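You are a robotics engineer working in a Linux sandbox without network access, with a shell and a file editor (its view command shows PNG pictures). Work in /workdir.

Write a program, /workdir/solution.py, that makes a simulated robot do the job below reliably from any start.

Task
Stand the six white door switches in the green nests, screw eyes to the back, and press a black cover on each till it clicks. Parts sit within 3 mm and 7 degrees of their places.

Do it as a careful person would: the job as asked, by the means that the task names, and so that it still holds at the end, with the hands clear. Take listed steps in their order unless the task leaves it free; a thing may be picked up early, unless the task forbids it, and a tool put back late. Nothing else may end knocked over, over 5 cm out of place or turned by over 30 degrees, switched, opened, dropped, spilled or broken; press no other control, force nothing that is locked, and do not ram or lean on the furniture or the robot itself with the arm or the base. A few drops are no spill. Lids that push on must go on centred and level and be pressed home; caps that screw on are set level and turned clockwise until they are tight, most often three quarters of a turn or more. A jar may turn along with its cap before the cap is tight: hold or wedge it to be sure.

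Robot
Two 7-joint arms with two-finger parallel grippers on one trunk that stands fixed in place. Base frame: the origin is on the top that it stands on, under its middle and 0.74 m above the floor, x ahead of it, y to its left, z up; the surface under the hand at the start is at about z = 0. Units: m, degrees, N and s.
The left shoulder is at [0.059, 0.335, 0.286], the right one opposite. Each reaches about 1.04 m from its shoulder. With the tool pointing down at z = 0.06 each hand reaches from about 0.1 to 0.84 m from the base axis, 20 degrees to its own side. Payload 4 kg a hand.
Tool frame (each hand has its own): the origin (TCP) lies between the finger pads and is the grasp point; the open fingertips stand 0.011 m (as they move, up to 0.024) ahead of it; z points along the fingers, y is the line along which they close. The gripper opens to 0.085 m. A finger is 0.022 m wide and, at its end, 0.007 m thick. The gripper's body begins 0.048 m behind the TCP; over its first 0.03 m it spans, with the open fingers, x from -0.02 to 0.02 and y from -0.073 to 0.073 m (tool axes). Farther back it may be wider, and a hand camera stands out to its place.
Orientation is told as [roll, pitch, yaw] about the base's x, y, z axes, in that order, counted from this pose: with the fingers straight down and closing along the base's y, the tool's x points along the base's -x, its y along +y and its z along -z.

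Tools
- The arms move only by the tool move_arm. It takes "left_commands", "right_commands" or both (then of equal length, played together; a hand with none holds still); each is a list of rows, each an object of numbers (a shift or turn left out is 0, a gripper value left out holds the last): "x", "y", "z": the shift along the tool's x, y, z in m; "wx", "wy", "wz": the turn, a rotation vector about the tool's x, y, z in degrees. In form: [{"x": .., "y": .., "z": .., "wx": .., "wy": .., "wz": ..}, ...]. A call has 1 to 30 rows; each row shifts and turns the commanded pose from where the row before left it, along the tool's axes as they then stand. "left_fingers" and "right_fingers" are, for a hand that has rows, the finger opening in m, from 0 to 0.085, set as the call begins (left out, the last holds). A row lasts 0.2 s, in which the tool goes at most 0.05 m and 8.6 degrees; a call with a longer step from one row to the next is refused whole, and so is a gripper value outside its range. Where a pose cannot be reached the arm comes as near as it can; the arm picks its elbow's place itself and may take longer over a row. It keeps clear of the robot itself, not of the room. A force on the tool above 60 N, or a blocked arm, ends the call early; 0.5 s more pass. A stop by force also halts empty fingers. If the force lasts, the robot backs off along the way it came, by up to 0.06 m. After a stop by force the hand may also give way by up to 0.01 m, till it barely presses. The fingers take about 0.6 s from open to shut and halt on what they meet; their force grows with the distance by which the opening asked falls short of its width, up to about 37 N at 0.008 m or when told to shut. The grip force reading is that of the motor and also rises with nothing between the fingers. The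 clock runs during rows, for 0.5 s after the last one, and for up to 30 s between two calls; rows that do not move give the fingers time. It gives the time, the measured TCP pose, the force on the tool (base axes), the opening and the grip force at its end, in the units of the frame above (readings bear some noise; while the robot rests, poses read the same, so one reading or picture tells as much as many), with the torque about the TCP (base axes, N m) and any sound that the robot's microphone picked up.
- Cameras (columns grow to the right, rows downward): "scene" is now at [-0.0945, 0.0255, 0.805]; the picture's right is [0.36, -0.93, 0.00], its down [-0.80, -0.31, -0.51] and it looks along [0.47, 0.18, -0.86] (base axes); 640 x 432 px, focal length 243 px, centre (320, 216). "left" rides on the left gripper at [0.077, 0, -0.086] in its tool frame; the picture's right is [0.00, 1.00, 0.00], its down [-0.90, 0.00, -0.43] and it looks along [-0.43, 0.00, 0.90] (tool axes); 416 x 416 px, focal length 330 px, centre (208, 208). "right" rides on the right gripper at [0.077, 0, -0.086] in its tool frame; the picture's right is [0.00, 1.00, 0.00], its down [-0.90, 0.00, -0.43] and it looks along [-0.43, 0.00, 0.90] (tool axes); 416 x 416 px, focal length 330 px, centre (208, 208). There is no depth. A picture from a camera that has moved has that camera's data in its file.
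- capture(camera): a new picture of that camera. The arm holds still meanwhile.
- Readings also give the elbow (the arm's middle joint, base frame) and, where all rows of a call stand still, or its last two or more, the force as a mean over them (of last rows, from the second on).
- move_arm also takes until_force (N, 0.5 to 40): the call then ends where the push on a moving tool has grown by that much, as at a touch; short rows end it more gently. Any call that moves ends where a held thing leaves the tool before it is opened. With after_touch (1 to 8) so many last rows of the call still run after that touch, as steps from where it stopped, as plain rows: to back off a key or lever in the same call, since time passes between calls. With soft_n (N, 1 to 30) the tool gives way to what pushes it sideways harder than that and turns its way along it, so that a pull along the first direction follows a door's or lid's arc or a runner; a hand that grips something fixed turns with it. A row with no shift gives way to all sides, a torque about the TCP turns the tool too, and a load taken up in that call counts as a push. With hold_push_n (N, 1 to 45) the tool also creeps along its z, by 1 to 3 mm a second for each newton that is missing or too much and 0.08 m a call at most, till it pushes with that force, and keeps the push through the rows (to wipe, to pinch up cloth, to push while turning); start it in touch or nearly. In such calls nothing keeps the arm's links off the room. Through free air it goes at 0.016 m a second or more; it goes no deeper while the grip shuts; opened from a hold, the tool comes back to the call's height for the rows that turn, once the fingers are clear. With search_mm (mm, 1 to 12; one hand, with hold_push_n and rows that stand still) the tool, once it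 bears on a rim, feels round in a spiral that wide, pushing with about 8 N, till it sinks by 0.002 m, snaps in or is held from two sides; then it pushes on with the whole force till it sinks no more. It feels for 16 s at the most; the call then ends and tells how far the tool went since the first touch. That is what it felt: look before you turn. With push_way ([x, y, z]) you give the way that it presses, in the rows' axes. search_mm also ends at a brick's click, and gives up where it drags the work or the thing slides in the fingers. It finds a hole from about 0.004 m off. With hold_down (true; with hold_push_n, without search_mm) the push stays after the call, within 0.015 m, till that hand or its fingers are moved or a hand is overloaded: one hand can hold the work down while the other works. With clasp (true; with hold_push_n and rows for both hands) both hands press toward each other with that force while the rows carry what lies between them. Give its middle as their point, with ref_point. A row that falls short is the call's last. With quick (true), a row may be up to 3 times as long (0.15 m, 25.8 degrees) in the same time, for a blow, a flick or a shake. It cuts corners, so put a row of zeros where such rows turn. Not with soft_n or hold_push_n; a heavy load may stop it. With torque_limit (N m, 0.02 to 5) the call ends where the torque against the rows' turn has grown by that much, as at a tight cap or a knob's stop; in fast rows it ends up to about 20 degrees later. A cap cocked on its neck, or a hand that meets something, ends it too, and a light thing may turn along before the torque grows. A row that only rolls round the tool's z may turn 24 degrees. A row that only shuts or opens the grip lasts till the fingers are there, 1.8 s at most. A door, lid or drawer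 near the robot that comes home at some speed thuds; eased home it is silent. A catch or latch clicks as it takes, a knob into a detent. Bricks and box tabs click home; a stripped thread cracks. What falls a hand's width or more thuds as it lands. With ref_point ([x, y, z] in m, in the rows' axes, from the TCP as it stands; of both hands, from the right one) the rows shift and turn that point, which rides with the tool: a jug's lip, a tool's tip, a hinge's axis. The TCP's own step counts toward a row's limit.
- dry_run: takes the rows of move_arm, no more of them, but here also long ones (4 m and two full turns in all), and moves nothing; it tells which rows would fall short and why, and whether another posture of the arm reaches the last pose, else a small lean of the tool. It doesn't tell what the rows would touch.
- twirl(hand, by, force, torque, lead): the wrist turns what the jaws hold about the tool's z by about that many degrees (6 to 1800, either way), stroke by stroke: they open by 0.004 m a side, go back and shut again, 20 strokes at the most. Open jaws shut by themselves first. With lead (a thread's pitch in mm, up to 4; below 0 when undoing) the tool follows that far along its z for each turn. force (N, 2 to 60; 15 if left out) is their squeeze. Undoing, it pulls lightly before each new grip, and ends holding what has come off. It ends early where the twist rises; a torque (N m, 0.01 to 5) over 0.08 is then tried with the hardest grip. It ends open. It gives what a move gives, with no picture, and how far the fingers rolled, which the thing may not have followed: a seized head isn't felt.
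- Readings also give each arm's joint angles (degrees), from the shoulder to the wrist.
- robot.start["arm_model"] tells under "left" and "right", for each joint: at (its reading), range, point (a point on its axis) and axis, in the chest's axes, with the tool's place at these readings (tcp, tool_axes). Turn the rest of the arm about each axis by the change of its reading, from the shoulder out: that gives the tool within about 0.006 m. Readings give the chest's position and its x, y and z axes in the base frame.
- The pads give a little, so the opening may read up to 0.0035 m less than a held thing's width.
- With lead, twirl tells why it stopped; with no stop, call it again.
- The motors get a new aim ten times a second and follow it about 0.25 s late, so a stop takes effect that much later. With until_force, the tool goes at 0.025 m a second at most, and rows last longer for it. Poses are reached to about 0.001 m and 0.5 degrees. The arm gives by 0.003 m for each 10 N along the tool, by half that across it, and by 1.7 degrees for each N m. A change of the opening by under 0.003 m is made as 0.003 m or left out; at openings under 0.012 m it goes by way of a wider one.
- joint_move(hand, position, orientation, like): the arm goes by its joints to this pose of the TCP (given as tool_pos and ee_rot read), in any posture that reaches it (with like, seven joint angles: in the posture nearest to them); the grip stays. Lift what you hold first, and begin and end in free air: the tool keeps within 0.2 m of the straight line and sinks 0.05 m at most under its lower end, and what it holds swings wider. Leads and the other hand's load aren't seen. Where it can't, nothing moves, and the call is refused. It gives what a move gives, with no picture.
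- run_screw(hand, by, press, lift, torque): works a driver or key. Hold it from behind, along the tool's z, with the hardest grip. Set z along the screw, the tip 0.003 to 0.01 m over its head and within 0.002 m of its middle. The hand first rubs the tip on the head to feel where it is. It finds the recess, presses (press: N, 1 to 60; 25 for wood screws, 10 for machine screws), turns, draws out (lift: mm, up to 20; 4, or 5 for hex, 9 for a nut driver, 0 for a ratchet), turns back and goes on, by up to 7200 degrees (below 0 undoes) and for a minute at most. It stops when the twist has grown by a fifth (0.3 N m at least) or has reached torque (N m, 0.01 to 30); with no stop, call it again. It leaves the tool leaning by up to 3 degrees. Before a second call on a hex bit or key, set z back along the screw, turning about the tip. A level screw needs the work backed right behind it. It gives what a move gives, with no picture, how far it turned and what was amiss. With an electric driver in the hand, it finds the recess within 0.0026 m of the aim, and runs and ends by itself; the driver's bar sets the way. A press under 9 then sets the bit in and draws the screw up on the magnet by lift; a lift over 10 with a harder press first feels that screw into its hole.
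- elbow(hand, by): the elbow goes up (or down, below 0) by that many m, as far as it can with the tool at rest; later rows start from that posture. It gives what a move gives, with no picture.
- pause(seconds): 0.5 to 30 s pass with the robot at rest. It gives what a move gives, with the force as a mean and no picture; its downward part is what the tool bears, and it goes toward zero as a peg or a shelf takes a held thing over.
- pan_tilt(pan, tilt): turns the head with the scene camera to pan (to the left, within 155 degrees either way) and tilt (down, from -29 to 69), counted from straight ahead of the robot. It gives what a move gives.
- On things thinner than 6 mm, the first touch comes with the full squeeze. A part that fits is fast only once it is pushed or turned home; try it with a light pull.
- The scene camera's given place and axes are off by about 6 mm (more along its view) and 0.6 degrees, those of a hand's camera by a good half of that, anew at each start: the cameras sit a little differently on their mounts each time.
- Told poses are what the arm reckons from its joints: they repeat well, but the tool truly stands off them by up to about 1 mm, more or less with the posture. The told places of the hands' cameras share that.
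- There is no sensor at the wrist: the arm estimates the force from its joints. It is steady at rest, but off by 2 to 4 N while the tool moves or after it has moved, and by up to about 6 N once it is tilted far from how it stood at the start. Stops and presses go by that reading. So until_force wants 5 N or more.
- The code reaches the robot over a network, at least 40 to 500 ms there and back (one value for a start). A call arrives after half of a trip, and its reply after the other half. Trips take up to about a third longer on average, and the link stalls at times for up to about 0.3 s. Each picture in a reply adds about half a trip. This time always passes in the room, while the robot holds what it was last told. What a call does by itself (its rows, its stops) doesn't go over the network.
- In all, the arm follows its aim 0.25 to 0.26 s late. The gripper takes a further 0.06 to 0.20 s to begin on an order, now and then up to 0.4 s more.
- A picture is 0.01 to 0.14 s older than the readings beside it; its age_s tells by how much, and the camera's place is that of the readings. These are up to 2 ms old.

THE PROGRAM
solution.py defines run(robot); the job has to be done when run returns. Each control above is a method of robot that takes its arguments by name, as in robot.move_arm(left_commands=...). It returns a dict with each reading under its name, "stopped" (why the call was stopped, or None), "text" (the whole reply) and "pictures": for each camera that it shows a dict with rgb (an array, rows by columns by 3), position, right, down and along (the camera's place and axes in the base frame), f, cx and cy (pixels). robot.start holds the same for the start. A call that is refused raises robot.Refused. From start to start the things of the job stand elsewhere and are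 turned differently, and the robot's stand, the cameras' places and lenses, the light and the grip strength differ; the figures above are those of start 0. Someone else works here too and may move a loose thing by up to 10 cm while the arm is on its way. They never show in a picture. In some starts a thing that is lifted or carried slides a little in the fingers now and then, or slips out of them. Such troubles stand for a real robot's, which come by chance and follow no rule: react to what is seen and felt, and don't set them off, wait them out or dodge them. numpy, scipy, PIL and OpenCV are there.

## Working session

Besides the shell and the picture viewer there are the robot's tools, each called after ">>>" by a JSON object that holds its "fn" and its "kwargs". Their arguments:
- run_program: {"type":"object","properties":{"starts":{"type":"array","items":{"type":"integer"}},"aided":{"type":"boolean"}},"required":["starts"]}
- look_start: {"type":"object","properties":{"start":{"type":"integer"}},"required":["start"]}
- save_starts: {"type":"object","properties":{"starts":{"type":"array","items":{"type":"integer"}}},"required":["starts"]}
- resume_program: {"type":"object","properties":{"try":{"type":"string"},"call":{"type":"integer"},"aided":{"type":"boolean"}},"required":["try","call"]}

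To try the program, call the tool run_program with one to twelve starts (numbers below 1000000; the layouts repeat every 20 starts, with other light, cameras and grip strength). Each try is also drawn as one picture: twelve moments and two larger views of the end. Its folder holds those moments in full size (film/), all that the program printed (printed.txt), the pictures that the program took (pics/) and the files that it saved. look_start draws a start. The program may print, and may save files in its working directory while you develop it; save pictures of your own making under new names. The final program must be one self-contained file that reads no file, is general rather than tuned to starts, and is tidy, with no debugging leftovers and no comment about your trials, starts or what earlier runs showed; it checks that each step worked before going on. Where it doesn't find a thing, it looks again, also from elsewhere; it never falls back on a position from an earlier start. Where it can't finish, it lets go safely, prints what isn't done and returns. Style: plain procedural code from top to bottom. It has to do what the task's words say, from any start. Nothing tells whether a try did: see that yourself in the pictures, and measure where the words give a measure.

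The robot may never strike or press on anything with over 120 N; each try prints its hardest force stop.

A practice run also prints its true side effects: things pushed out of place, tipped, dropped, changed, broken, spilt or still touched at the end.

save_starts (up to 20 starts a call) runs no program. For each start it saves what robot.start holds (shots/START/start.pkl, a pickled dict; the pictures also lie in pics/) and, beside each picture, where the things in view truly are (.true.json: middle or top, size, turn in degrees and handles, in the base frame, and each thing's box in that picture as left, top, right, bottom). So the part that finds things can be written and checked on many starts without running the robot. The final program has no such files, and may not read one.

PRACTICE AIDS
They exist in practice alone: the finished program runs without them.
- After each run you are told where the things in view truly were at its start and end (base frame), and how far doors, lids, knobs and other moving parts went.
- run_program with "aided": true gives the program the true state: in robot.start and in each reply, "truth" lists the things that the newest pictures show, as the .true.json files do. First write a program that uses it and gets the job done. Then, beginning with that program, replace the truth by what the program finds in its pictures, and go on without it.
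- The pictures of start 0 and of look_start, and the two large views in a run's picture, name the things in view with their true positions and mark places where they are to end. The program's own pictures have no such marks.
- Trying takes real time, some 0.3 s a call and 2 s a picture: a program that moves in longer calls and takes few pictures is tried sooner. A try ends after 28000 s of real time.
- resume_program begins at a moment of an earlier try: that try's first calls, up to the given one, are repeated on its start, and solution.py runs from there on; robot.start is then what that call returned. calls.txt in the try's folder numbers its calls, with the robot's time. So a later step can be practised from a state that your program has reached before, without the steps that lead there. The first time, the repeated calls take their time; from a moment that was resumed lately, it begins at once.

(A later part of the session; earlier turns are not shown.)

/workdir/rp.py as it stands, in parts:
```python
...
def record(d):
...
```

```bash
cd /workdir; cat src/4_job.py
```

```text
# ---------------------------------------------------------------- the job

SURVEY = [(120, 520), (380, 430), (410, 150), (130, 170), (160, -110), (410, -110)]
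APPROACH = 45
SKEWS = (turn(), turn(z=7), turn(z=-7), turn(x=5), turn(x=-5), turn(x=18), turn(x=-18))
BITES = ((0, 6), (7, 6), (-7, 6), (0, 2.5), (7, 3.5), (-7, 3.5), (9.5, 2), (-9.5, 2))
LEANS = (0, 15, -15, 30, -30, 42, -42, 50, -50, 58, -58)


def survey(variant=0):
    """Look over the whole bench ahead for the fixture and the parts. Once all are found, whatever else is there is clutter."""
    pics = [pic for pic in (view(spot, 440, variant) for spot in SURVEY) if pic]
    if job.fixture is None:
        find_fixture(pics)
    if job.fixture is not None:
        for pic in pics:
            take_stock(pic, strict=variant == 0)
        note("SURVEY", [(part.kind.name, round(part.score, 2)) for part in job.loose])  #D
        if not job.clutter.any() and all_found(SWITCH) and all_found(COVER):
            job.clutter = grown(~job.free & (sum(from_above(pic, pic.evidence > 0) for pic in pics) > 0.5), 2)


def all_found(kind):
    parts = sum(job.fitted, [part for part in job.loose if part.score > SURE])
    return sum(part.kind is kind for part in parts) >= len(NESTS)


def view_near_fixture(place, distance, variant):
    pic = view(place, distance, variant)
    if pic:
        refit_fixture(pic)
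    return pic


def seek_stray(kind, place):
    """Look for a part that lies on the fixture or leans on something: the likely patches round a place, each from three sides."""
    overview = view_near_fixture(place, 330, 0)
    if overview is None:
        return
    weigh_pixels(overview, kind)
    for spot in sorted((spot for spot, _ in patches(overview, 20)), key=lambda spot: length(spot - place))[:4]:
        pics = [pic for pic in (view_near_fixture(spot, 250, variant) for variant in (0, 1, 1)) if pic]
        part = find_stray(pics, kind, spot) if len(pics) > 1 else None
        note("  STRAY", spot.round(), part and (round(part.score, 2), part.detail, part.pose))  #D
        if part and part.score > FAINT:
            part.score = 1.0
            accept(part)
        if all_found(kind):
            break


def look_around(kind, place):
    """Look round a place, from farther off and from other sides, until all parts of a kind are accounted for."""
    for variant, distance in ((0, 280), (1, 440), (1, 280)):
        pic = view(place, distance, variant)
        if pic:
            take_stock(pic)
            if all_found(kind):
                return
    seek_stray(kind, place)


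def inspect():
    """Bring the list of what is in the nests into line with a picture. A cover counts only if it has been heard to click."""
    pic = view(job.fixture[:3, 3], 260)
    if pic and refit_fixture(pic):
        for nest, parts in enumerate(job.fitted):
            level = nest_level(pic, nest)
            if level is not None and level < len(parts):
                note("NEST LOST", nest, level)  #D
                del parts[level:]
            elif level == SWITCH.level and not parts:
                parts.extend(filter(None, [find_in_nest(pic, SWITCH, nest)]))
                note("ADOPTED", nest, len(parts))  #D


def open_nests(kind):
    return [nest for nest, parts in enumerate(job.fitted) if len(parts) == kind.level - 1]


def candidates(kind):
    """The surest loose parts nearest to the fixture, as many as are needed; the farthest to the left come first."""
    parts = [part for part in job.loose if part.kind is kind]
    parts.sort(key=lambda part: length(middle(part) - job.fixture[:3, 3]) + 1000 * max(0, SURE - part.score))
    return sorted(parts[:len(open_nests(kind))], key=lambda part: -length(middle(part) - SHOULDER["right"]))


def hands_for(part):
    return sorted(SIDE, key=lambda hand: abs(length(middle(part)[:2] - SHOULDER[hand][:2]) - 450) + 150 * (hand in job.parked))


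def can_hold(hand, pose, hold, heights):
    """Whether a hand has the reach and the room to grip or let go of a part at this pose."""
    tool = pose @ hold.pose
    return (tool[2, 2] < -0.5 and in_reach(hand, tool) and in_reach(hand, raised(tool, APPROACH))
            and all(room(heights, hand_points(round(opening)), tool) > 0.3 for opening in (hold.opening, hold.width)))


def looks_down(pose, hold):
    """Whether the hand's camera would see a part from above."""
    return (pose @ hold.pose @ MOUNT)[2, 2] < -0.64


def nests_for(kind, hand, hold, heights):
    return [nest for nest in open_nests(kind) if can_hold(hand, seat_pose(kind, nest), hold, heights)]


def fitting_plans(part, heights, around_nests):
    """Ways to take a part straight into a nest."""
    for hold, hand in product(part.kind.fitting, hands_for(part)):
        if looks_down(part.pose, hold) and can_hold(hand, part.pose, hold, heights):
            for nest in nests_for(part.kind, hand, hold, around_nests)[:3]:
                yield Record(part=part, hand=hand, grasp=hold, nest=nest, target=seat_pose(part.kind, nest))


def clears_bench(pose, hold):
    tool = pose @ hold.pose
    return tool[2, 2] < -0.5 and all(apply(tool, hand_points(round(opening)))[:, 2].min() > 1.2 for opening in (hold.opening, hold.width))


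def released(kind, axes, place=(0, 0)):
    return raised(resting(kind, axes, place), 2)


def shifting_grasps(kind, pose, skew):
    """Grasps of a part as it lies, the most upright first, in which nothing wider than the pinched faces is between the pads."""
    down = -pose[2, :3]
    for lean, play, (centre, axis, width), (slide, depth), side in product(LEANS, PLAYS, kind.pinches, BITES, (1, -1)):
        across = side * np.eye(3)[axis]
        level = unit(np.cross(across, down))
        axes = np.c_[level, across, np.cross(level, across)] @ turn(y=lean)
        tip = centre + axes @ (slide, 0, depth)
        x, y, z = ((kind.shape.points - tip) @ axes).T
        if abs(down[axis]) < 0.71 and (np.abs(y[(np.abs(x) < 12) & (z < 1)]) < width / 2 + 0.5).all():
            hold = grasp(tip, axes @ skew, width, play)
            if looks_down(pose, hold) and clears_bench(pose, hold):
                yield hold


def onward_ways(kind, rest, around_nests):
    """Hands and grasps with which a part that lies this way up can go on: into a nest, or to the usual way up."""
    if rest is kind.rests[0]:
        return [(hand, hold) for hand, hold in product(SIDE, kind.fitting[:2]) if nests_for(kind, hand, hold, around_nests)]
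    grasps = (hold for hold in shifting_grasps(kind, resting(kind, rest, (0, 0)), turn())
              if any(clears_bench(released(kind, release), hold) for release in kind.releases))
    return list(product(SIDE, islice(grasps, 2)))


def free_spots(part, rest, ways, heights):
    """Places on open bench, each with a turn, at which a part can be taken in one of the ways; the nearest to the fixture first."""
    clear = cv2.dilate(heights, disc(22)) < 1
    places = [apply(job.fixture, (x, y, 0)) for x, y in sorted(product(span(240, 30), span(330, 30)), key=length)]
    places = [place for place in places if clear[tuple(cells(place)[::-1])] and length(place - middle(part)) > 40]
    for place, yaw in product(places[:80:2], range(0, 360, 45)):
        if any(can_hold(hand, resting(part.kind, turn(z=yaw) @ rest, place), hold, heights) for hand, hold in ways):
            yield place, yaw


def shifting_plans(part, heights, around_nests):
    """Ways to lay a part on open bench: the usual way up if possible, else part of the way there, and a stray even as it is."""
    kind, usual = part.kind, part.kind.rests[0]
    stages = [(usual, kind.releases)] + [(rest, [rest]) for rest in kind.rests[1:]] + [(usual, [part.pose[:3, :3]])] * part.stray
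    for skew in SKEWS:
        takes = [(hand, hold) for hold, hand in product(shifting_grasps(kind, part.pose, skew), hands_for(part))
                 if can_hold(hand, part.pose, hold, heights)]
        for rest, releases in stages if takes else []:
            spots = cycle(free_spots(part, rest, onward_ways(kind, rest, around_nests), heights))
            for release, (hand, hold) in product(releases, takes):
                if clears_bench(released(kind, release), hold):
                    targets = (released(kind, turn(z=yaw) @ release, place) for place, yaw in islice(spots, 24))
                    for target in islice((pose for pose in targets if can_hold(hand, pose, hold, heights)), 1):
                        yield Record(part=part, hand=hand, grasp=hold, nest=None, target=target)


def gist(plan):
    """What tells one plan from another when tries are counted."""
    where = tuple(np.rint(middle(plan.part) / 30)) if plan.nest is None else plan.nest
    return plan.hand, where, tuple(np.rint(10 * plan.grasp.pose[:3, 0]))


def workable(plan, heights):
    """Whether the whole way of a plan is clear and in reach."""
    hand, hold = plan.hand, plan.grasp
    take, put = plan.part.pose @ hold.pose, plan.target @ hold.pose
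    over, load = raised(take, APPROACH), carried_points(hold.width, plan.part.kind, inv(hold.pose))
    fetch = next(routes(hand, job.aim[hand], over, carried_points(hold.opening), heights), None)
    bring = fetch and next(routes(hand, over, raised(put, APPROACH), load, heights), None)
    if not bring:
        return False
    make_way_for(hand)
    return rehearse(hand, fetch + [[take], [over]] + bring + [[put]])


def choose_plan(kind, tries):
    """The first workable plan that hasn't been tried twice: into a nest if possible, else to a better place. Strays come first."""
    around_nests = height_map(without=[parts[0] for parts in job.fitted if parts and kind is COVER])
    options = product(((fitting_plans, 1), (shifting_plans, 0)), candidates(kind))
    for (plans, margin), part in sorted(options, key=lambda option: not option[1].stray):
        heights, spent = height_map([part], margin), tries.copy()
        for plan in islice((plan for plan in plans(part, heights, around_nests) if spent[gist(plan)] < 2), 40):
            if workable(plan, heights):
                note("PLAN", kind.name, plan.hand, "nest", plan.nest, "part", part.pose, "tool", part.pose @ plan.grasp.pose, "to", plan.target, plan.grasp.width, plan.grasp.opening, "lean", round(length(swing(-UP, (part.pose @ plan.grasp.pose)[:3, 2]))), round(length(swing(-UP, (plan.target @ plan.grasp.pose)[:3, 2]))))  #D
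                return plan
            spent[gist(plan)] += 1
    return None


def lose_track_of(part):
    job.loose = except_for(job.loose, [part])
    look_around(part.kind, middle(part))


def holding(hand):
    return job.held is not None and grip_width(hand) > 4


def pick(plan):
    """Look at the part from just above, grip it and lift it; says whether it is in the hand."""
    hand, hold, planned = plan.hand, plan.grasp, plan.part
    if hand not in job.calibrated:
        view(middle(planned), 400, hands=[hand])
        return False
    set_fingers(hand, hold.opening)
    if not travel(hand, raised(planned.pose @ hold.pose, APPROACH)):
        return False
    pic = capture(hand)
    take_stock(pic)
    part = next((part for part in job.loose if (part.seen is pic or part.stray) and length(middle(part) - middle(planned)) < 16), None)
    if part is None:
        note("not there")  #D
        lose_track_of(planned)
        return False
    if part.kind is not planned.kind or not close(part.pose, planned.pose, 10, 15):
        return False
    take = part.pose @ hold.pose
    if room(height_map([part], margin=0), hand_points(hold.opening), take) < -1:
        return False
    if go_straight(hand, take @ frame((0, 0, -22))) and feel_to(hand, take):
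        set_fingers(hand, 0)
        note("  grip", round(grip_width(hand), 1), job.reading[hand + "_grasp_force"], "err", (tool_pose(hand) - take)[:3, 3].round(1))  #D
        if abs(grip_width(hand) - hold.width) < 3:
            job.loose = except_for(job.loose, [part])
            pose = inv(tool_pose(hand)) @ part.pose
            job.held = Record(kind=part.kind, hand=hand, grasp=hold, pose=inv(hold.pose), origin=part.pose)
            job.held.pose[[0, 2], 3] = pose[[0, 2], 3]
            go_straight(hand, raised(take, APPROACH))
            return True
        set_fingers(hand, hold.opening)
    note("GRASP FAILED")  #D
    go_straight(hand, job.aim[hand] @ frame((0, 0, -APPROACH)))
    lose_track_of(part)
    return False


def let_go(hand):
    """Open the fingers and lift the hand clear."""
    set_fingers(hand, max(job.held.grasp.opening, round(grip_width(hand))))
    job.held = None
    go_straight(hand, raised(job.aim[hand], APPROACH))


def line_up(plan):
    """Bring the held part over its nest, going by a picture of both; gives the tool's pose with the part home."""
    hand, kind = plan.hand, job.held.kind
    for _ in range(4):
        if not holding(hand):
            break
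        pic = capture(hand)
        held = find_in_hand(pic)
        if held is None or not refit_fixture(pic):
            break
        put = seat_pose(kind, plan.nest) @ inv(held)
        over = raised(put, kind.hover)
        nearly = raised(over, max(0, job.aim[hand][2, 3] - over[2, 3] - 3))
        if not (in_reach(hand, put) and go_straight(hand, nearly) and feel_to(hand, over)):
            break
        if close(pic.tool, over, 3.5, 2):
            return put
    return None


def height_over(hand, pose):
    return tool_pose(hand)[2, 3] - pose[2, 3]


def work_in(hand, force):
    """Feel round for the place where the held part sinks in, and there push it down with this force."""
    down = [float(-value) for value in job.aim[hand][2, :3]]
    move(hand, [job.aim[hand]] * 5, hold_push_n=force, search_mm=3, push_way=down)
    note("  work in", job.reading["t"], str(job.reading["stopped"])[28:60].replace(" ", "_"), job.heard)  #D
    job.aim[hand] = tool_pose(hand)


def insert_switch(hand, put):
    """Lower the switch into its pocket; says whether it reached the bottom."""
    feel_to(hand, raised(put, -2), stride=4)
    note("  insert", (tool_pose(hand) - put)[:3, 3].round(1), job.reading[hand + "_contact_force"])  #D
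    if 3 < height_over(hand, put) < 18:
        work_in(hand, 10)
        note("  inserted", (tool_pose(hand) - put)[:3, 3].round(1), job.reading[hand + "_contact_force"])  #D
    return height_over(hand, put) < 3


def press_cover(hand, put):
    """Set the cover on its switch, work it in if it stands high, and press ever harder; says whether it snapped on."""
    job.heard = ""
    feel_to(hand, raised(put, 1), stride=4)
    note("  touch", (tool_pose(hand) - put)[:3, 3].round(1), job.reading[hand + "_contact_force"], job.reading["t"], job.heard)  #D
    if 2.2 < height_over(hand, put) < 9:
        work_in(hand, 30)
    start = job.aim[hand]
    for depth in range(5, 30, 3):
        if "snap" in job.heard or height_over(hand, put) > 4 or job.reading[hand + "_contact_force"][2] > 34:
            break
        move(hand, line(job.aim[hand], raised(start, -depth), 1.5))
        note("  press", depth, (tool_pose(hand) - put)[:3, 3].round(1), job.reading[hand + "_contact_force"], job.heard)  #D
    note("  pressed", (tool_pose(hand) - put)[:3, 3].round(1), job.reading[hand + "_contact_force"], job.heard)  #D
    move(hand, line(job.aim[hand], raised(start, height_over(hand, start)), 5))
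    return "snap" in job.heard


def fit(plan):
    """Bring the held part into its nest, in up to three tries; says whether it is home."""
    hand, kind = plan.hand, job.held.kind
    put = plan.target @ inv(job.held.pose)
    if not travel(hand, raised(put, APPROACH)):
        return False
    feel_to(hand, raised(put, kind.hover + 2))
    for _ in range(3):
        put = line_up(plan)
        if put is None:
            break
        if (insert_switch if kind is SWITCH else press_cover)(hand, put):
            return True
        go_straight(hand, raised(job.aim[hand], kind.hover - height_over(hand, put)))
    go_straight(hand, raised(job.aim[hand], APPROACH - kind.hover))
    return False


def lay_down(hand, pose):
    """Lower the held part onto the bench at this pose and let go; says whether it got there."""
    put = pose @ job.held.grasp.pose
    if not (holding(hand) and travel(hand, raised(put, APPROACH))):
        return False
    feel_to(hand, raised(put, -2), stride=4)
    let_go(hand)
    return True


def put_away(hand, pose):
    """Get rid of the held part: lay it at this pose on the bench, or else set it down on what is below the hand."""
    if not lay_down(hand, pose):
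        note("LOST", holding(hand), tool_pose(hand))  #D
        if holding(hand):
            feel_to(hand, raised(job.aim[hand], -job.aim[hand][2, 3]))
        let_go(hand)


def deliver(plan):
    """Carry the held part to its target, or else back to where it lay, and see where it has ended."""
    hand, kind, nest = plan.hand, job.held.kind, plan.nest
    if nest is not None and fit(plan):
        let_go(hand)
        pic = capture(hand)
        refit_fixture(pic)
        part = find_in_nest(pic, kind, nest)
        job.fitted[nest].append(part or Record(kind=kind, pose=NESTS[nest] @ kind.seat))
        if part is None:
            note("NOT SEATED")  #D
            inspect()
        return
    arrived = nest is None and lay_down(hand, plan.target)
    if not arrived:
        note("DELIVERY FAILED")  #D
        put_away(hand, plan.part.pose)
    place = tool_pose(hand)[:3, 3]
    if not arrived:
        inspect()
    look_around(kind, place)


def fit_all(kind):
    """Fit parts of one kind until no nest is open for them, or nothing more can be done."""
    searches, tries = 0, Counter()
    for _ in range(30):
        if not open_nests(kind):
            break
        for hand in SIDE:
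            if job.reading[hand + "_joint angles"][5] < -15:
                unfold_wrist(hand)
        plan = choose_plan(kind, tries)
        if plan:
            tries[gist(plan)] += 1
            if pick(plan):
                deliver(plan)
        elif searches < 2:
            note("NO PLAN", [part.pose for part in candidates(kind)])  #D
            searches, tries = searches + 1, Counter()
            survey(searches)
            for place in [job.fixture[:3, 3]] + [middle(part) for part in candidates(kind)]:
                look_around(kind, place)
        else:
            break


def assemble():
    """Find the fixture, fit the switches and then the covers, and check the result; what is amiss gets a second round."""
    for variant in range(3):
        if job.fixture is None:
            survey(variant)
    if job.fixture is None:
        print("The fixture with the green nests was not found.")
        return
    for _ in range(2):
        fit_all(SWITCH)
        fit_all(COVER)
        inspect()
        if all(len(parts) == COVER.level for parts in job.fitted):
            break


def run(robot):
    robot = debug_begin(robot)  #D
    vars(job).update(robot=robot, reading=robot.start, heard="", parked=set(), calibrated=set(), held=None, loose=[],
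                     fixture=None, fitted=[[] for _ in NESTS], mount=dict.fromkeys(SIDE, MOUNT),
                     free=np.zeros(MAP_SIZE, bool), clutter=np.zeros(MAP_SIZE, bool))
    job.aim = {hand: tool_pose(hand) for hand in SIDE}
    try:
        assemble()
    except robot.Refused as refusal:
        print("The robot refused a call:", refusal)
        if job.held:
            put_away(job.held.hand, job.held.origin)
    for hand in SIDE:
        park(hand)
    for kind in (SWITCH, COVER):
        missing = sum(len(parts) < kind.level for parts in job.fitted)
        print(f"Not done: {missing} of the six nests lack their {kind.name}." if missing else f"Every nest has its {kind.name}.")
```

```bash
cd /workdir; cat src/5_debug.py build.py src/x_drop.py src/x_aim.py lg.sh t_aim.py; python3 t_aim.py 'runs/017*'
```

```text
# ---- debug
import pickle, time, traceback, os
DBG = Record(log=[], n=0, shown={}, verbose=bool(os.environ.get("VERB")), t0=time.time(), out=".", file=None)


def fmt(a):
    if isinstance(a, np.ndarray) and a.shape == (4, 4):
        R = a[:3, :3] @ DOWN if a[2, 2] < -0.3 and False else a[:3, :3]
        return "<%.1f %.1f %.1f|%.1f %.1f %.1f>" % (*a[:3, 3], *Rotation.from_matrix(R).as_euler("xyz", degrees=True))
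    if isinstance(a, (list, tuple)):
        return "[" + " ".join(map(fmt, a)) + "]"
    if isinstance(a, np.ndarray):
        return "(" + " ".join("%g" % v for v in a.ravel()) + ")"
    return str(a)


def note(*a, quiet=False):
    if quiet: return
    line_ = "%3d %4d/%3d " % (DBG.n, time.time() - DBG.t0, time.process_time()) + " ".join(map(fmt, a))
    if DBG.file: DBG.file.write(line_ + "\n"); DBG.file.flush()
    if DBG.verbose: print(line_)


def show(pic, shape, pose, blockers):
    if getattr(DBG, "pic", None) is not pic:
        DBG.pic = pic
        DBG.im = cv2.resize((255 * np.clip(pic.rgb[..., ::-1] / 255, 0, 1) ** 0.7).astype(np.uint8), None, fx=2, fy=2, interpolation=cv2.INTER_CUBIC)
    i = visible(pic, shape, pose, blockers)
    for u, v in (project(pic, apply(inv(pic.camera) @ pose, shape.points[i])) + 0.5) * 2:
        DBG.im[int(v), int(u)] = (0, 255, 255) if shape is FIXTURE else (0, 0, 255)
    cv2.imwrite(f"{DBG.out}/fit_{getattr(pic, 'n', 0):03d}.jpg", DBG.im, [cv2.IMWRITE_JPEG_QUALITY, 92])


class Recorder:
    def __init__(self, robot):
        self.robot, self.start, self.Refused = robot, robot.start, robot.Refused
        self.f = open("record.pkl", "wb")
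        self.dump("start", {}, robot.start)

    def dump(self, name, kw, reply):
        r = {k: v for k, v in reply.items() if k != "pictures"}
        r["pictures"] = {c: {**p, "rgb": cv2.imencode(".png", p["rgb"])[1]} for c, p in reply.get("pictures", {}).items()}
        pickle.dump((name, kw, r), self.f); self.f.flush()

    def __getattr__(self, name):
        def call(**kw):
            reply = getattr(self.robot, name)(**kw)
            DBG.n += 1
            self.dump(name, kw, reply)
            return reply
        return call


_picture = picture


def picture(*a):
    pic = _picture(*a)
    pic.n = DBG.n
    return pic


class Stop(Exception): pass


_run = run


def run(robot):
    try: _run(robot)
    except Stop: print("stopped early")


def debug_begin(robot):
    DBG.n = 0
    DBG.file = open(f"{DBG.out}/log.txt", "w")
    return robot if getattr(robot, "replay", False) is True else Recorder(robot)
import sys,glob,re
final=len(sys.argv)>1 and sys.argv[1]=='final'
files=sorted(glob.glob('/workdir/src/[1-4]_*.py'))+([] if final else ['/workdir/src/5_debug.py']+['/workdir/src/'+a for a in sys.argv[1:]])
t=''.join(open(f).read() for f in files)
if final: t=''.join(l for l in t.splitlines(True) if not l.rstrip().endswith('#D'))
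open(sys.argv[2] if final and len(sys.argv)>2 else '/workdir/solution.py','w').write(t)
print(len(t.splitlines()),'lines')


# ---- test: let some parts fall on the way
_fit = fit
INJ = Record(rng=None, count=0)


def fit(plan):
    if INJ.rng is None:
        INJ.rng = np.random.default_rng(int(job.robot.start["pictures"]["scene"]["rgb"].sum()))
        INJ.due = {int(INJ.rng.integers(0, 3)), int(INJ.rng.integers(3, 6)), int(INJ.rng.integers(6, 9)), int(INJ.rng.integers(9, 12))}
    done = sum(map(len, job.fitted))
    if done not in INJ.due:
        return _fit(plan)
    INJ.due.discard(done)
    rng, hand = INJ.rng, plan.hand
    over = rng.random() < 0.5
    clear = cv2.dilate(height_map(), disc(25)) < 1
    for _ in range(400):
        goal = nudge(np.array([0, 0, 0, *rng.uniform(-35, 35, 2) * (not over), rng.uniform(-70, 70)])) @ plan.target @ inv(job.held.pose)
        goal[:3, 3] = apply(job.fixture, (*rng.uniform(-65, 65, 2), rng.uniform(95, 110)) if over else (*rng.uniform(-200, 200, 2), rng.uniform(90, 130)))
        if (over or clear[tuple(cells(goal[:3, 3])[::-1])] and goal[0, 3] > 130) and in_reach(hand, goal) and travel(hand, goal):
            break
    note("DROP", job.held.kind.name, "fixture" if over else "bench", tool_pose(hand) @ job.held.pose)
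    set_fingers(hand, 60)
    set_fingers(hand, 0)
    return False


# ---- test: aim amiss on purpose at the first try
_line_up = line_up
AIM = Record(rng=None, plan=None)


def line_up(plan):
    put = _line_up(plan)
    if AIM.rng is None:
        AIM.rng = np.random.default_rng(int(job.robot.start["pictures"]["scene"]["rgb"].sum()))
    if put is not None and AIM.plan is not plan:
        AIM.plan = plan
        off = np.array([AIM.rng.uniform(-2.5, 2.5), AIM.rng.uniform(-1.8, 1.8), 0]) * (AIM.rng.random() < 0.75)
        note("AIM", plan.part.kind.name, plan.hand, off.round(1))
        put = frame(off) @ put
        go_straight(plan.hand, raised(put, plan.part.kind.hover))
    return put
#!/bin/bash
grep -E "PLAN|DROP|STRAY|GRASP FAILED|NEST LOST|SLID|NOT SEATED|not there|gone|no view|park failed|ADOPTED|${2:-xxxx}" runs/$1/log.txt | grep -vE "PLAN \w+ \w+ nest [0-9]" | sed -E 's/ tool <[^>]*>//; s/ \[[0-9.]+ [0-9.]+ [0-9.]+\]//g; s/\.[0-9]([ |>])/\1/g; s/^ *([0-9]+) +[0-9]+\/ *[0-9]+/\1/; s/nest None part //' | cut -c1-${3:-150}
import glob,re,sys
for f in sorted(sum((glob.glob(p+'/log.txt') for p in sys.argv[1:]),[])):
    out='\n== '+f
    for l in open(f):
        n=l.split()[0]; l=re.sub(r'^ *\d+ +\d+/ *\d+ +','',l).strip()
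        if l.startswith('AIM'): out+='\n'+n+' '+l[4:]
        elif l.startswith('insert'): out+=' | '+re.sub(r' \[.*','',l)
        elif l.startswith('touch'): out+=' | '+re.sub(r' \[.* (\S+)\] (\S+)',r' F\1',l); t0=float(l.split('] ')[1].split()[0])
        elif l.startswith('work in'): out+=' W%s%s'%('' if 'sank' in l else ':'+l.split()[3],' %.0fs'%(float(l.split()[2])-t0) if 'touch' in out.split('\n')[-1] else '')
        elif l.startswith('press '): out+=' p%.0f'%float(l.split(']')[0].split()[-1])
        elif l.startswith('pressed'): out+=' -> '+re.sub(r' \[.*\]','',l[8:])
        elif 'SLID' in l: out+=' SLID'+l.split('] [')[1][4:-6]
        elif re.search('FAILED|LOST|NOT SEATED|STRAY',l): out+='\n  '+n+' '+l[:60]
    print(out)

== runs/017_start150/log.txt
42 switch left (1.6 -0.1 0) | insert (-0.8 0.1 -0.2)
61 switch left (2.5 -1.6 0) | insert (-0.4 0.8 9.1) W | inserted (-2.1 0.9 -0.3)
81 switch left (0 -0 0) | insert (0 -0.5 -0.6)
100 switch left (1.8 0.8 0) | insert (-1.3 -0.4 -0.4)
120 switch left (1.3 1 0) | insert (-1 -0.8 -0.5)
152 switch right (-0 -0 0) | insert (0.6 0.1 -0.8)
176 cover left (0 0 0) | touch (0.1 -0.1 1.4) F0.8 p12 p17 -> (0.3 -0.5 -0.3) snap
203 cover right (0.9 0.3 0) | touch (0.2 0.3 1.3) F1.9 p9 p15 p18 p23 -> (0.3 0.4 -1.2) snap
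230 cover right (1.6 0.8 0) | touch (0 0.1 2.3) F5.9 click W 4s -> (-0.4 -0.5 -1) clicksnap
251 cover right (0 -0 0) | touch (-0.2 0.4 1.1) F2.0 p11 p16 p19 -> (0.6 0.7 -0.4) snap
274 cover right (0 -0 0) | touch (0.1 0.3 3.6) F5.3 click W 3s -> (0.2 0.1 -0) clicksnap
314 cover right (0.3 0.1 0) | touch (-0.1 0.3 0.9) F1.6 p13 p17 p22 -> (0 0.1 -0.6) snap

== runs/017_start151/log.txt
42 switch left (-1.5 -0.2 0) | insert (1.4 -0.6 -0.5)
61 switch left (1.6 -0.8 0) | insert (-0.1 0.7 -1)
80 switch left (0.4 1.2 0) | insert (0.5 -0.2 -1.3)
99 switch left (-2.2 0.4 0) | insert (1.5 -0 -0.8)
130 switch right (-0.4 -1.5 0) | insert (-0.2 1 -0.3)
149 switch right (-0.2 1.2 0) | insert (0.2 -0.5 -0.2)
173 cover left (-0.3 -0.7 0) | touch (0 -0.2 2.4) F8.3 click W 2s -> (0.4 -0.4 -0.8) clicksnap
194 cover left (-1.4 -1.8 0) | touch (0.8 0 2.6) F2.7 click W:click 17s p20 p26 -> (2.4 3.2 -0.8) clicksnap
218 cover left (-0.9 -1.7 0) | touch (-0.4 0.5 2.8) F7.9 click W 5s -> (1 1.4 -0.6) clicksnap
245 cover right (1.4 -0.2 0) | touch (0.6 0.5 3.4) F6.6 click W 5s -> (-1.8 -0.7 -0.1) clicksnap
267 cover right (-0 -0 0) | touch (-0 0 0.9) F1.6 p10 p15 p18 p26 -> (0.5 0.6 -0.4) snap
310 cover right (0 0 0) | touch (-0.3 0.1 0.9) F2.8 p12 p15 p20 -> (0.2 0.5 -0.3) snapTraceback (most recent call last):
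  File "/workdir/t_aim.py", line 9, in <module>
    elif l.startswith('work in'): out+=' W%s%s'%('' if 'sank' in l else ':'+l.split()[3],' %.0fs'%(float(l.split()[2])-t0) if 'touch' in out.split('\n')[-1] else '')
                                                                            ~~~~~~~~~^^^
IndexError: list index out of range
```

```bash
cd /workdir; sed -i "s/l.split()\[3\]/(l.split()+['-'])[3]/" t_aim.py; python3 t_aim.py 'runs/017_start153' 'runs/017_start155' 'runs/017_start157' 'runs/017_start158' | cut -c1-170; ls runs/017_start150; cat t_stray.py
```

```text
== runs/017_start153/log.txt
44 switch left (-1 -0.4 0) | insert (1.4 0.1 -0.8)
63 switch left (1.7 0.8 0) | insert (0.4 -0.5 -1)
82 switch left (0.5 1.2 0) | insert (0.7 -0.4 -1.2)
101 switch left (0.4 -1.5 0) | insert (0.2 1 -1.2)
135 switch right (1.4 1.5 0) | insert (0.1 -1.1 -1)
154 switch right (0 -0 0) | insert (0.3 0.1 -0.9)
176 cover left (0.1 -1.7 0) | touch (-0.2 0.5 2.3) F3.3 click W 6s -> (0.6 2 -1.3) clicksnap
200 cover left (0.5 0.8 0) | touch (0.4 0.2 2.9) F2.7 click W:click 17s p18 -> (-0.7 0.2 -1.4) clicksnap
225 cover left (2.4 1.3 0) | touch (-0.1 -0 2.6) F4.5 click W 2s -> (-0.8 -0.7 -1.2) clicksnap
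251 cover right (0.4 -0.5 0) | touch (-0.2 0.4 3) F3.8 W:- 17s p14 p19 p22 -> (1 -0.5 -0.4) snap
276 cover right (-0.1 0.6 0) | touch (0.1 -0.2 1.2) F0.0 p7 p13 p18 p22 -> (0.4 0.7 -0.4) snap
319 cover right (-0.8 -0.7 0) | touch (-0.3 0.5 4.6) F4.2 click W 3s -> (1 0.4 -0.2) clicksnap

== runs/017_start155/log.txt
39 switch left (-1.9 -1.7 0) | insert (1 1 -0.8)
58 switch left (-0.6 -0.8 0) | insert (0.7 -0.1 -0.4)
77 switch left (0.2 -0.4 0) | insert (0.4 -0.4 -0.2)
97 switch left (-0.2 0.9 0) | insert (0.2 -0.2 -0.6)
129 switch right (-0.4 -1.7 0) | insert (0.6 1.3 -0.9)
148 switch right (-1.9 -1.4 0) | insert (1.4 0.8 -0.6)
168 cover right (-0 -0 0) | touch (0.1 -0.3 0.8) F0.1 p6 p10 p15 p19 -> (1.1 0.8 -0.9) snap
192 cover right (1.3 -0.8 0) | touch (0.3 0.9 3.1) F2.4 click W 5s -> (-1.2 -0.3 -1.7) clicksnap
213 cover right (1.2 -0.5 0) | touch (0.2 0.6 3.2) F4.4 W:- 18s p15 p19 -> (0.6 -0.5 -0.7) snap
237 cover right (-1.7 -1.7 0) | touch (0.2 0.3 3.1) F4.1 click W 9s -> (1.8 1.5 -0.4) clicksnap
258 cover right (2 -0.5 0) | touch (0.2 -0.1 3.4) F2.7 click W 6s -> (-2.2 -0.6 -0.6) clicksnap
301 cover right (0.5 0.7 0) | touch (0.3 -0.6 0.5) F0.4 p6 p11 p17 p22 -> (0.9 0.3 -1.5) snap

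== runs/017_start157/log.txt
44 switch left (0 0 0) | insert (0.3 0.1 -0.3)
76 switch right (0 0 0) | insert (0 0.3 -0.9)
95 switch right (-1.4 -1.7 0) | insert (0.7 0.9 -0)
114 switch right (-0.2 -1.3 0) | insert (0.3 0.6 -0.8)
133 switch right (1.8 -1.7 0) | insert (-0.8 1 -0.1)
153 switch right (-0 -0 0) | insert (0.5 -0.5 -0.6)
178 cover left (0 1.5 0) | touch (-0.3 0.5 2.7) F3.4 click W 11s -> (2.2 -0.8 -1) clicksnap
205 cover right (-2 -0.9 0) | touch (0.8 0.1 1) F4.6 click p10 p15 p18 p21 -> (1.4 1.4 -0.2) clicksnap
232 cover right (0.3 -1.3 0) | touch (0.7 -0 1.3) F2.9 click p10 p16 p20 -> (0.5 1 -0.3) clicksnap
255 cover right (0 0 0) | touch (0.3 0.3 3.1) F6.5 click W 3s -> (-0.1 0.3 -0) clicksnap
276 cover right (0 0 0) | touch (-0.4 -0.1 0.8) F2.9 click p12 p15 p20 p26 -> (0.4 0.8 -0.6) clicksnap
321 cover right (0 0 0) | touch (0.4 0.6 4.1) F2.2 click W 4s -> (0.5 0.1 -0.1) clicksnap

== runs/017_start158/log.txt
42 switch left (-0 0 0) | insert (0.6 -0.6 0.1)
61 switch left (1.8 0.6 0) | insert (-1.2 -0.4 -1.7)
80 switch left (-0 0 0) | insert (1.1 -0.3 -1)
99 switch left (0.3 -0.2 0) | insert (0.2 -0.2 -0.6)
131 switch right (0.6 -0 0) | insert (0.2 0.6 -0.6)
150 switch right (1.9 -1.6 0) | insert (-1.4 1 -0.2)
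174 cover left (-0 -0 0) | touch (0.4 0.1 2.7) F4.1 click W:click 17s p17 -> (1.7 1.3 0.4) clicksnap
203 cover right (-0.9 -0.2 0) | touch (0.5 -0.5 1.2) F1.7 p10 p14 p20 p23 -> (0.2 0.7 -0.8) snap
229 cover left (0.7 0.7 0) | touch (-0.4 -0.7 1) F0.2 p10 p16 p22 -> (0.2 -0.9 -0.7) snap
262 cover right (0 -0 0) | touch (0.2 -0.2 1.3) F0.2 p8 p13 p17 p20 -> (0.5 0.8 -0.2) snap
289 cover right (0 -0 0) | touch (0.4 0.8 3.4) F4.8 click W 6s -> (-0.4 0.3 0.2) clicksnap
310 cover right (-0.7 -0.7 0) | touch (-0.1 0.6 4.1) F3.6 click W 6s -> (1.9 -0.1 -0.4) clicksnap
calls.txt
film
film.png
fit_014.jpg
fit_017.jpg
fit_020.jpg
fit_023.jpg
fit_026.jpg
fit_032.jpg
fit_040.jpg
fit_047.jpg
fit_051.jpg
fit_059.jpg
fit_067.jpg
fit_071.jpg
fit_079.jpg
fit_086.jpg
fit_090.jpg
fit_098.jpg
fit_106.jpg
fit_110.jpg
fit_118.jpg
fit_125.jpg
fit_142.jpg
fit_150.jpg
fit_157.jpg
fit_164.jpg
fit_174.jpg
fit_184.jpg
fit_193.jpg
fit_201.jpg
fit_213.jpg
fit_219.jpg
fit_228.jpg
fit_237.jpg
fit_241.jpg
fit_249.jpg
fit_260.jpg
fit_264.jpg
fit_272.jpg
fit_281.jpg
fit_286.jpg
fit_299.jpg
fit_304.jpg
fit_312.jpg
fit_323.jpg
fit_327.jpg
log.txt
pics
printed.txt
record.pkl
solution.py
from rp import *
import time
from multiprocessing import Pool
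D=pickle.load(open('/tmp/drops.pkl','rb'))
def one(job):
    d,V,fx,k=job; S=load_mod(); S.show=lambda *a:None; rec=record(d)
    ns=[n for n,_ in V[3*k:3*k+3]]; P=list(pics(S,d,ns).values()); lv=V[3*k][1]
    vars(S.job).update(fixture=fx[ns[0]],loose=[],free=np.zeros(S.MAP_SIZE,bool),fitted=[[S.Record(kind=q,pose=S.NESTS[i]@q.seat) for q in (S.SWITCH,S.COVER)[:lv[i]]] for i in range(6)])
    for p in P: S.take_stock(p)
    kind=S.COVER if min(lv) else S.SWITCH; S.weigh_pixels(P[0],kind); out=[]
    truth=[t for t in rec[ns[0]][2]['truth'] if t['name'] in('white door switch','black switch cover')]
    for place,_ in list(S.patches(P[0],20)):
        if S.length(place-S.job.fixture[:3,3])>135: continue
        t=time.time(); part=S.find_stray(P,kind,place); 
        c=S.apply(part.pose,(8.7,0,14) if part.kind is S.SWITCH else (0,0,8)); tr=min(truth,key=lambda t:S.length(np.array(t['centre'])*1000-c))
        txt='%s %d %s %.2f %s err %s tilt %.0f/%s %.0fs'%(d[-3:],k,part.kind.name,part.score,S.fmt(part.detail),S.fmt((c-np.array(tr['centre'])*1000).round()),np.degrees(np.arccos(part.pose[2,2])),tr.get('tilt',0),time.time()-t)
        ims=[]
        for p in P:
            u=S.project(p,S.apply(S.inv(p.camera),S.middle(part))); im=cv2.resize(cv2.getRectSubPix((255*np.clip(p.rgb[...,::-1]/255,0,1)**.7).astype(np.uint8),(80,80),tuple(np.rint(u))),None,fx=2.5,fy=2.5,interpolation=cv2.INTER_CUBIC)
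            i=S.visible(p,part.kind.shape,part.pose,S.in_front(p))
            for a,b in (S.project(p,S.apply(S.inv(p.camera)@part.pose,part.kind.shape.points[i]))-np.rint(u)+40)*2.5:
                if 0<=a<200 and 0<=b<200: im[int(b),int(a)]=(0,0,255)
            ims.append(im)
        p=P[0]; u=S.project(p,S.apply(S.inv(p.camera),S.middle(part))); ev=cv2.resize(cv2.getRectSubPix(p.evidence,(80,80),tuple(np.rint(u))),None,fx=2.5,fy=2.5,interpolation=cv2.INTER_NEAREST)
        ims[2]=np.dstack([((ev+1)*127).astype(np.uint8)]*3)
        im=np.hstack(ims); cv2.putText(im,'%s %d %.2f'%(d[-3:],k,part.score),(3,15),0,0.5,(0,255,255),1)
        out.append((txt,im,dict(d=d,k=k,ns=ns,lv=lv,kind=part.kind.name,pose=part.pose,score=part.score,fixture=S.job.fixture)))
    return out
if __name__=='__main__':
    ks=[int(a) for a in sys.argv[1:]] or [2]
    R=sum(Pool(2).map(one,[(*x,k) for x in D for k in ks],1),[])
    for t,_,_ in R: print(t)
    pickle.dump([r[2] for r in R],open('/tmp/strays.pkl','wb'))
    ims=[r[1] for r in R]; ims+=[0*ims[0]]*(-len(ims)%3)
    cv2.imwrite('v/a.png',np.vstack([np.hstack(ims[i:i+3]) for i in range(0,len(ims),3)]))
```

```bash
cd /workdir; cat rp.py shw.py; ./lg.sh 014_start42 "DELIVERY|LOST|UNFOLD" 190 | head -30; ls /tmp/drops.pkl
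```

```text
import pickle,sys,os,re,importlib.util,numpy as np,cv2
def load_mod(path='/workdir/solution.py'):
    sp=importlib.util.spec_from_file_location('sol',path); m=importlib.util.module_from_spec(sp); sp.loader.exec_module(m); return m
def record(d):
    out=[]
    with open(d+'/record.pkl','rb') as f:
        while True:
            try: n,k,r=pickle.load(f)
            except Exception: break
            for p in r['pictures'].values(): p['rgb']=cv2.imdecode(p['rgb'],1)
            out.append((n,k,r))
    return out
class End(BaseException): pass
class Replay:
    replay=True
    class Refused(Exception): pass
    def __init__(s,rec,stop=None): s.rec=rec; s.i=0; s.start=rec[0][2]; s.stop=stop or len(rec)-1
    def __getattr__(s,name):
        def call(**kw):
            s.i+=1; s.mod.DBG.n=s.i
            if s.i>s.stop or s.rec[s.i][0]!=name: raise End(f'{s.i} {name}')
            return s.rec[s.i][2]
        return call
def replay(d,stop=None,mod=None,verbose=False):
    S=load_mod(mod or d+'/solution.py'); R=Replay(record(d),stop); R.mod=S
    os.makedirs('/tmp/rp',exist_ok=True); S.DBG.out='/tmp/rp'; S.DBG.verbose=verbose
    try: S.run(R)
    except End as e: print('replay ended',e)
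    return S
def mounts(S,d):
    m={}
    for l in open(d+'/log.txt'):
        g=re.match(r'.* calibrate (\w+) \S+ \((.*)\)',l)
        if g: m.setdefault(g[1],[]).append(np.array(g[2].split(),float))
    return {h:S.MOUNT@S.nudge(np.mean(m[h][-2:],0)) if h in m else S.MOUNT for h in S.SIDE}
def pics(S,d,which=None):
    S.job.mount=mounts(S,d); S.job.held=None; out={}
    class Rb:
        def capture(s,camera): return s.r
    S.job.robot=Rb()
    for i,(n,k,r) in enumerate(record(d)):
        if 'left_tool_pos' in r: S.job.reading=r
        if n=='capture' and (which is None or i in which):
            S.job.robot.r=r; S.DBG.n=i; out[i]=S.capture(k['camera'])
    return out
from rp import *
ims=[]
for a in sys.argv[1:]:
    d,ns=a.split(':'); rec=record('runs/'+d)
    for n in ns.split(','):
        im=(255*(list(rec[int(n)][2]['pictures'].values())[0]['rgb'][...,::-1]/255.)**.8).astype(np.uint8).copy(); cv2.putText(im,d[-3:]+' '+n,(3,15),0,.5,(0,255,255),1); ims.append(im)
ims+=[0*ims[0]]*(-len(ims)%3)
cv2.imwrite('v/a.png',np.vstack([np.hstack(ims[i:i+3]) for i in range(0,len(ims),3)]))
197   in hand [0.49 (-0 0 -0 -0 0 0.1)] [0.72 (0 -0 -3 -0 -6 0.2)] SLID
212   in hand [0.42 (-0 -0 -0 -0 0 0.1)] [0.65 (0 0 -5 -0 -9 -0.1)] SLID
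217 DELIVERY FAILED
223 LOST True <356 284 99|-179 -15 -0>
251   STRAY (353 283 20) [0.23 [0.49 26.4] <365 283 43|179 9 -0>]
312   in hand [0.46 (-0 -0 -0 -0 -0 0)] [0.58 (-0 -0 -2 -0 -8 -0.1)] SLID
354 PLAN cover left <86 445 0|0 0 -49> to <194 229 2|0 0 180> 49 64 lean 30 30
406 NO PLAN []
459   STRAY (368 258 20) [0.31 [0 4.5] <368 255 23|145 -1 -14>]
462 PLAN cover right <368 255 23|145 -1 -14> to <193 142 20|145 -1 75> 49 64 lean 1 1
500   STRAY (196 140 20) [0.56 [0.62 -1.6] <189 142 12|120 -0 77>]
501 PLAN cover right <189 142 12|120 -0 77> to <198 235 14|100 0 0> 49 64 lean 0 20
525 PLAN cover right <205 214 15|180 18 13> to <139 226 22|-0 58 135> 22 37 lean 58 46
/tmp/drops.pkl
```

```bash
cd /workdir; grep -n "capture" runs/014_start42/calls.txt | sed -n 22,60p | cut -c1-80 | tr '\n' ';'; sed -n '/^ *21[0-9] /,/^ *26[0-9] /p' runs/014_start42/log.txt | cut -c1-170 | head -60
```

```text
106:106 149.8 s capture;112:112 157.1 s capture;116:116 160.8 s capture;124:124 170.3 s capture;130:130 177.5 s capture;134:134 181.1 s capture;142:142 190.7 s capture;148:148 198.0 s capture;156:156 211.2 s capture;165:165 228.8 s capture;174:174 239.5 s capture;179:179 248.4 s capture;187:187 257.7 s capture;197:197 269.7 s capture;200:200 272.8 s capture;212:212 287.1 s capture;230:230 308.7 s capture;233:233 311.8 s capture;236:236 316.8 s capture;239:239 321.8 s capture;242:242 323.8 s capture;245:245 326.4 s capture;248:248 332.3 s capture;251:251 338.0 s capture;256:256 366.8 s capture;264:264 379.7 s capture;273:273 390.6 s capture;283:283 408.9 s capture;291:291 418.3 s capture;298:298 426.6 s capture;312:312 442.7 s capture;315:315 445.8 s capture;327:327 460.4 s capture;331:331 463.9 s capture;340:340 478.9 s capture;351:351 492.1 s capture;358:358 508.4 s capture;371:371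 528.0 s capture;374:374 532.8 s capture;210  439/ 45     move left 3 {} <360.0 283.6 53.1|-179.9 -6.6 0.1> err (1.8 -0.4 1.1) 0.5 F [4.9 2.1 5.0] w 22.5 None 
212  442/ 45   in hand [0.42 (-0.6 -0.2 -0.6 -0.1 0.1 0.1)] [0.65 (0.9 0 -5.1 -0 -9.2 -0.1)] SLID
212  443/ 46   refit fixture 0.81 <317.5 230.4 0.5|0.1 -0.1 -0.0>
213  449/ 46     move left 3 {} <354.1 284.2 71.9|-179.8 -15.9 0.1> err (2 -0.6 0.2) 0.6 F [0.3 2.7 -0.1] w 22.5 None 
214  450/ 46     move left 2 {} <354.1 284.2 71.9|-179.8 -15.9 0.1> err (2.1 -0.4 0.3) 0.6 F [0.4 2.8 -0.2] w 22.5 None 
215  451/ 46     move left 2 {} <354.1 284.2 71.9|-179.8 -15.9 0.1> err (2.5 -0.1 1.3) 0.6 F [0.4 4.5 -1.0] w 22.5 None 
216  453/ 46     move left 2 {} <356.6 284.1 99.2|-179.7 -15.4 -0.2> err (-2.9 -0.1 -1.2) 0.5 F [3.7 3.3 -0.4] w 22.5 None 
217  455/ 46 DELIVERY FAILED
218  455/ 46     dry run left 7 row 3, 4, 5, 6, 7 (row 3: joint 4 at its end (1 is at the shoulder); short by 0.032 m and 4.0 degrees; no clear posture reaches the last p
219  456/ 46     dry run left 8 row 3, 4, 5, 6, 7, 8 (row 3: joint 4 at its end (1 is at the shoulder); short by 0.023 m and 1.0 degrees; no clear posture reaches the las
220  457/ 46     dry run left 8 row 3, 4, 5, 6, 7, 8 (row 3: joint 4 at its end (1 is at the shoulder); short by 0.024 m and 6.0 degrees; no clear posture reaches the las
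221  457/ 46     dry run left 11 row 2, 3, 4, 5, 6, 7, 8, 9, 10, 11 (row 2: joint 4 at its end (1 is at the shoulder); short by 0.024 m and 7.0 degrees; no clear posture 
222  458/ 46     dry run left 8 row 7, 8 (row 7: joint 4 at its end (1 is at the shoulder); short by 0.014 m and 2.0 degrees; no clear posture reaches the last pose from 
223  459/ 46     dry run left 9 row 8, 9 (row 8: joint 4 at its end (1 is at the shoulder); short by 0.013 m and 0.0 degrees; no clear posture reaches the last pose from 
223  459/ 46 LOST True <356.3 284.3 99.0|-179.7 -15.4 -0.2>
224  462/ 46     move left 20 {'until_force': 8} <356.5 284.2 0.0|-179.7 -15.4 -0.2> err (2.1 -0.2 60.2) 0.1 F [1.2 1.1 3.6] w 22.5 None 
225  464/ 46     move left 1 {'left_fingers': 0.037} <356.5 284.2 0.0|-179.7 -15.4 -0.2> err (2.1 -0.1 60.2) 0.4 F [0.5 3.6 1.7] w 37.5 None 
226  465/ 46     move left 3 {} <356.5 284.2 45.0|-179.7 -15.4 -0.2> err (2.1 -0.8 60.4) 0.4 F [2.1 3.6 2.2] w 37.5 None 
230  472/ 47   refit fixture 0.85 <316.7 230.2 0.7|0.1 -0.2 -0.1>
230  472/ 47   level 0 0.0 50 1039
230  472/ 47   level 1 0.0 44 1002
230  472/ 47   level 2 0.0 188 1010
230  472/ 47   level 3 0.0 212 1024
230  472/ 47   level 4 0.0 205 997
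230  472/ 47   level 5 0.0 180 1013
233  477/ 47   see cover 0.82 [0.81 [0.8 0.99 0.0] 0.2] <167.7 223.6 0.0|0.0 0.0 144.6>
233  477/ 47   see cover 0.83 [0.77 [0.81 0.99 0.0] 0.3] <328.7 401.9 0.0|0.0 0.0 167.5>
236  483/ 47   see cover 0.75 [0.8 [0.87 0.95 0.0] -0.1] <197.4 347.0 0.0|0.0 0.0 36.9>
236  483/ 48   see cover 0.82 [0.75 [0.86 0.96 0.0] -0.2] <168.6 224.1 0.0|0.0 0.0 144.8>
236  483/ 48   see cover 0.83 [0.8 [0.91 0.95 0.0] -0.1] <329.6 401.8 0.0|0.0 0.0 167.5>
239  489/ 48   see cover 0.83 [0.71 [0.8 0.99 0.0] 0.2] <329.2 401.5 0.0|0.0 0.0 167.4>
242  492/ 49   refit fixture 0.83 <316.7 230.0 1.2|0.0 -0.2 -0.1>
245  497/ 50   refit fixture 0.86 <316.8 230.3 0.9|-0.0 -0.2 -0.1>
248  504/ 51   refit fixture 0.8 <317.3 230.7 0.8|0.1 -0.2 -0.1>
251  510/ 52   refit fixture 0.83 <316.5 230.2 0.6|-0.0 -0.2 -0.1>
251  531/ 73   STRAY (353 283 20) [0.23 [0.49 [0.4 0.55 0.0] [0.5 0.6 0.0] [0.51 0.89 0.0] 26.4] <365.1 283.9 43.4|179.3 9.4 -0.1>]
252  544/ 73 PLAN cover left nest 2 part <329.2 401.5 0.0|0.0 0.0 167.4> tool <332.1 400.9 25.9|180.0 0.0 -12.6> to <362.5 176.2 33.8|-0.0 -0.2 -0.1> 22.4 37 lean 0 0
256  551/ 73   see cover 0.83 [0.79 [0.71 1.0 0.0] 0.6] <329.2 401.4 0.0|0.0 0.0 167.3>
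259  555/ 73   grip 22.5 32.1 err (-0.1 -0.2 0.1)
264  568/ 73   in hand [0.7 (-0.1 -0 -0.5 0.1 -0.4 -0)] [0.77 (1 0.1 -2.3 -0 0.4 -0.1)] 
```

```bash
cd /workdir; cat > /tmp/q.py <<'E'
from rp import *
rec=record('runs/014_start42')
for n in (224,225,226):
    r=rec[n][2]; print(n,{k:v for k,v in r.items() if k in('stopped','heard','t','left_tool_pos')}); print(r['text'][:900])
import glob,collections
c=collections.Counter()
for d in glob.glob('runs/017*'):
    for n,k,r in record(d):
        if 'until_force' in k: c[(str(r['stopped'])[:40], tuple(x for x in r if 'left' not in x and 'right' not in x and 'chest' not in x))]+=1
for k,v in c.most_common(12): print(v,k)
E
PYTHONPATH=. python3 /tmp/q.py; python3 shw.py 014_start42:242,245,248,251,212,230
```

```text
Traceback (most recent call last):
  File "/tmp/q.py", line 1, in <module>
    from rp import *
  File "/workdir/rp.py", line 1, in <module>
    import pickle,sys,os,re,importlib.util,numpy as np,cv2
ModuleNotFoundError: No module named 'cv2'
```

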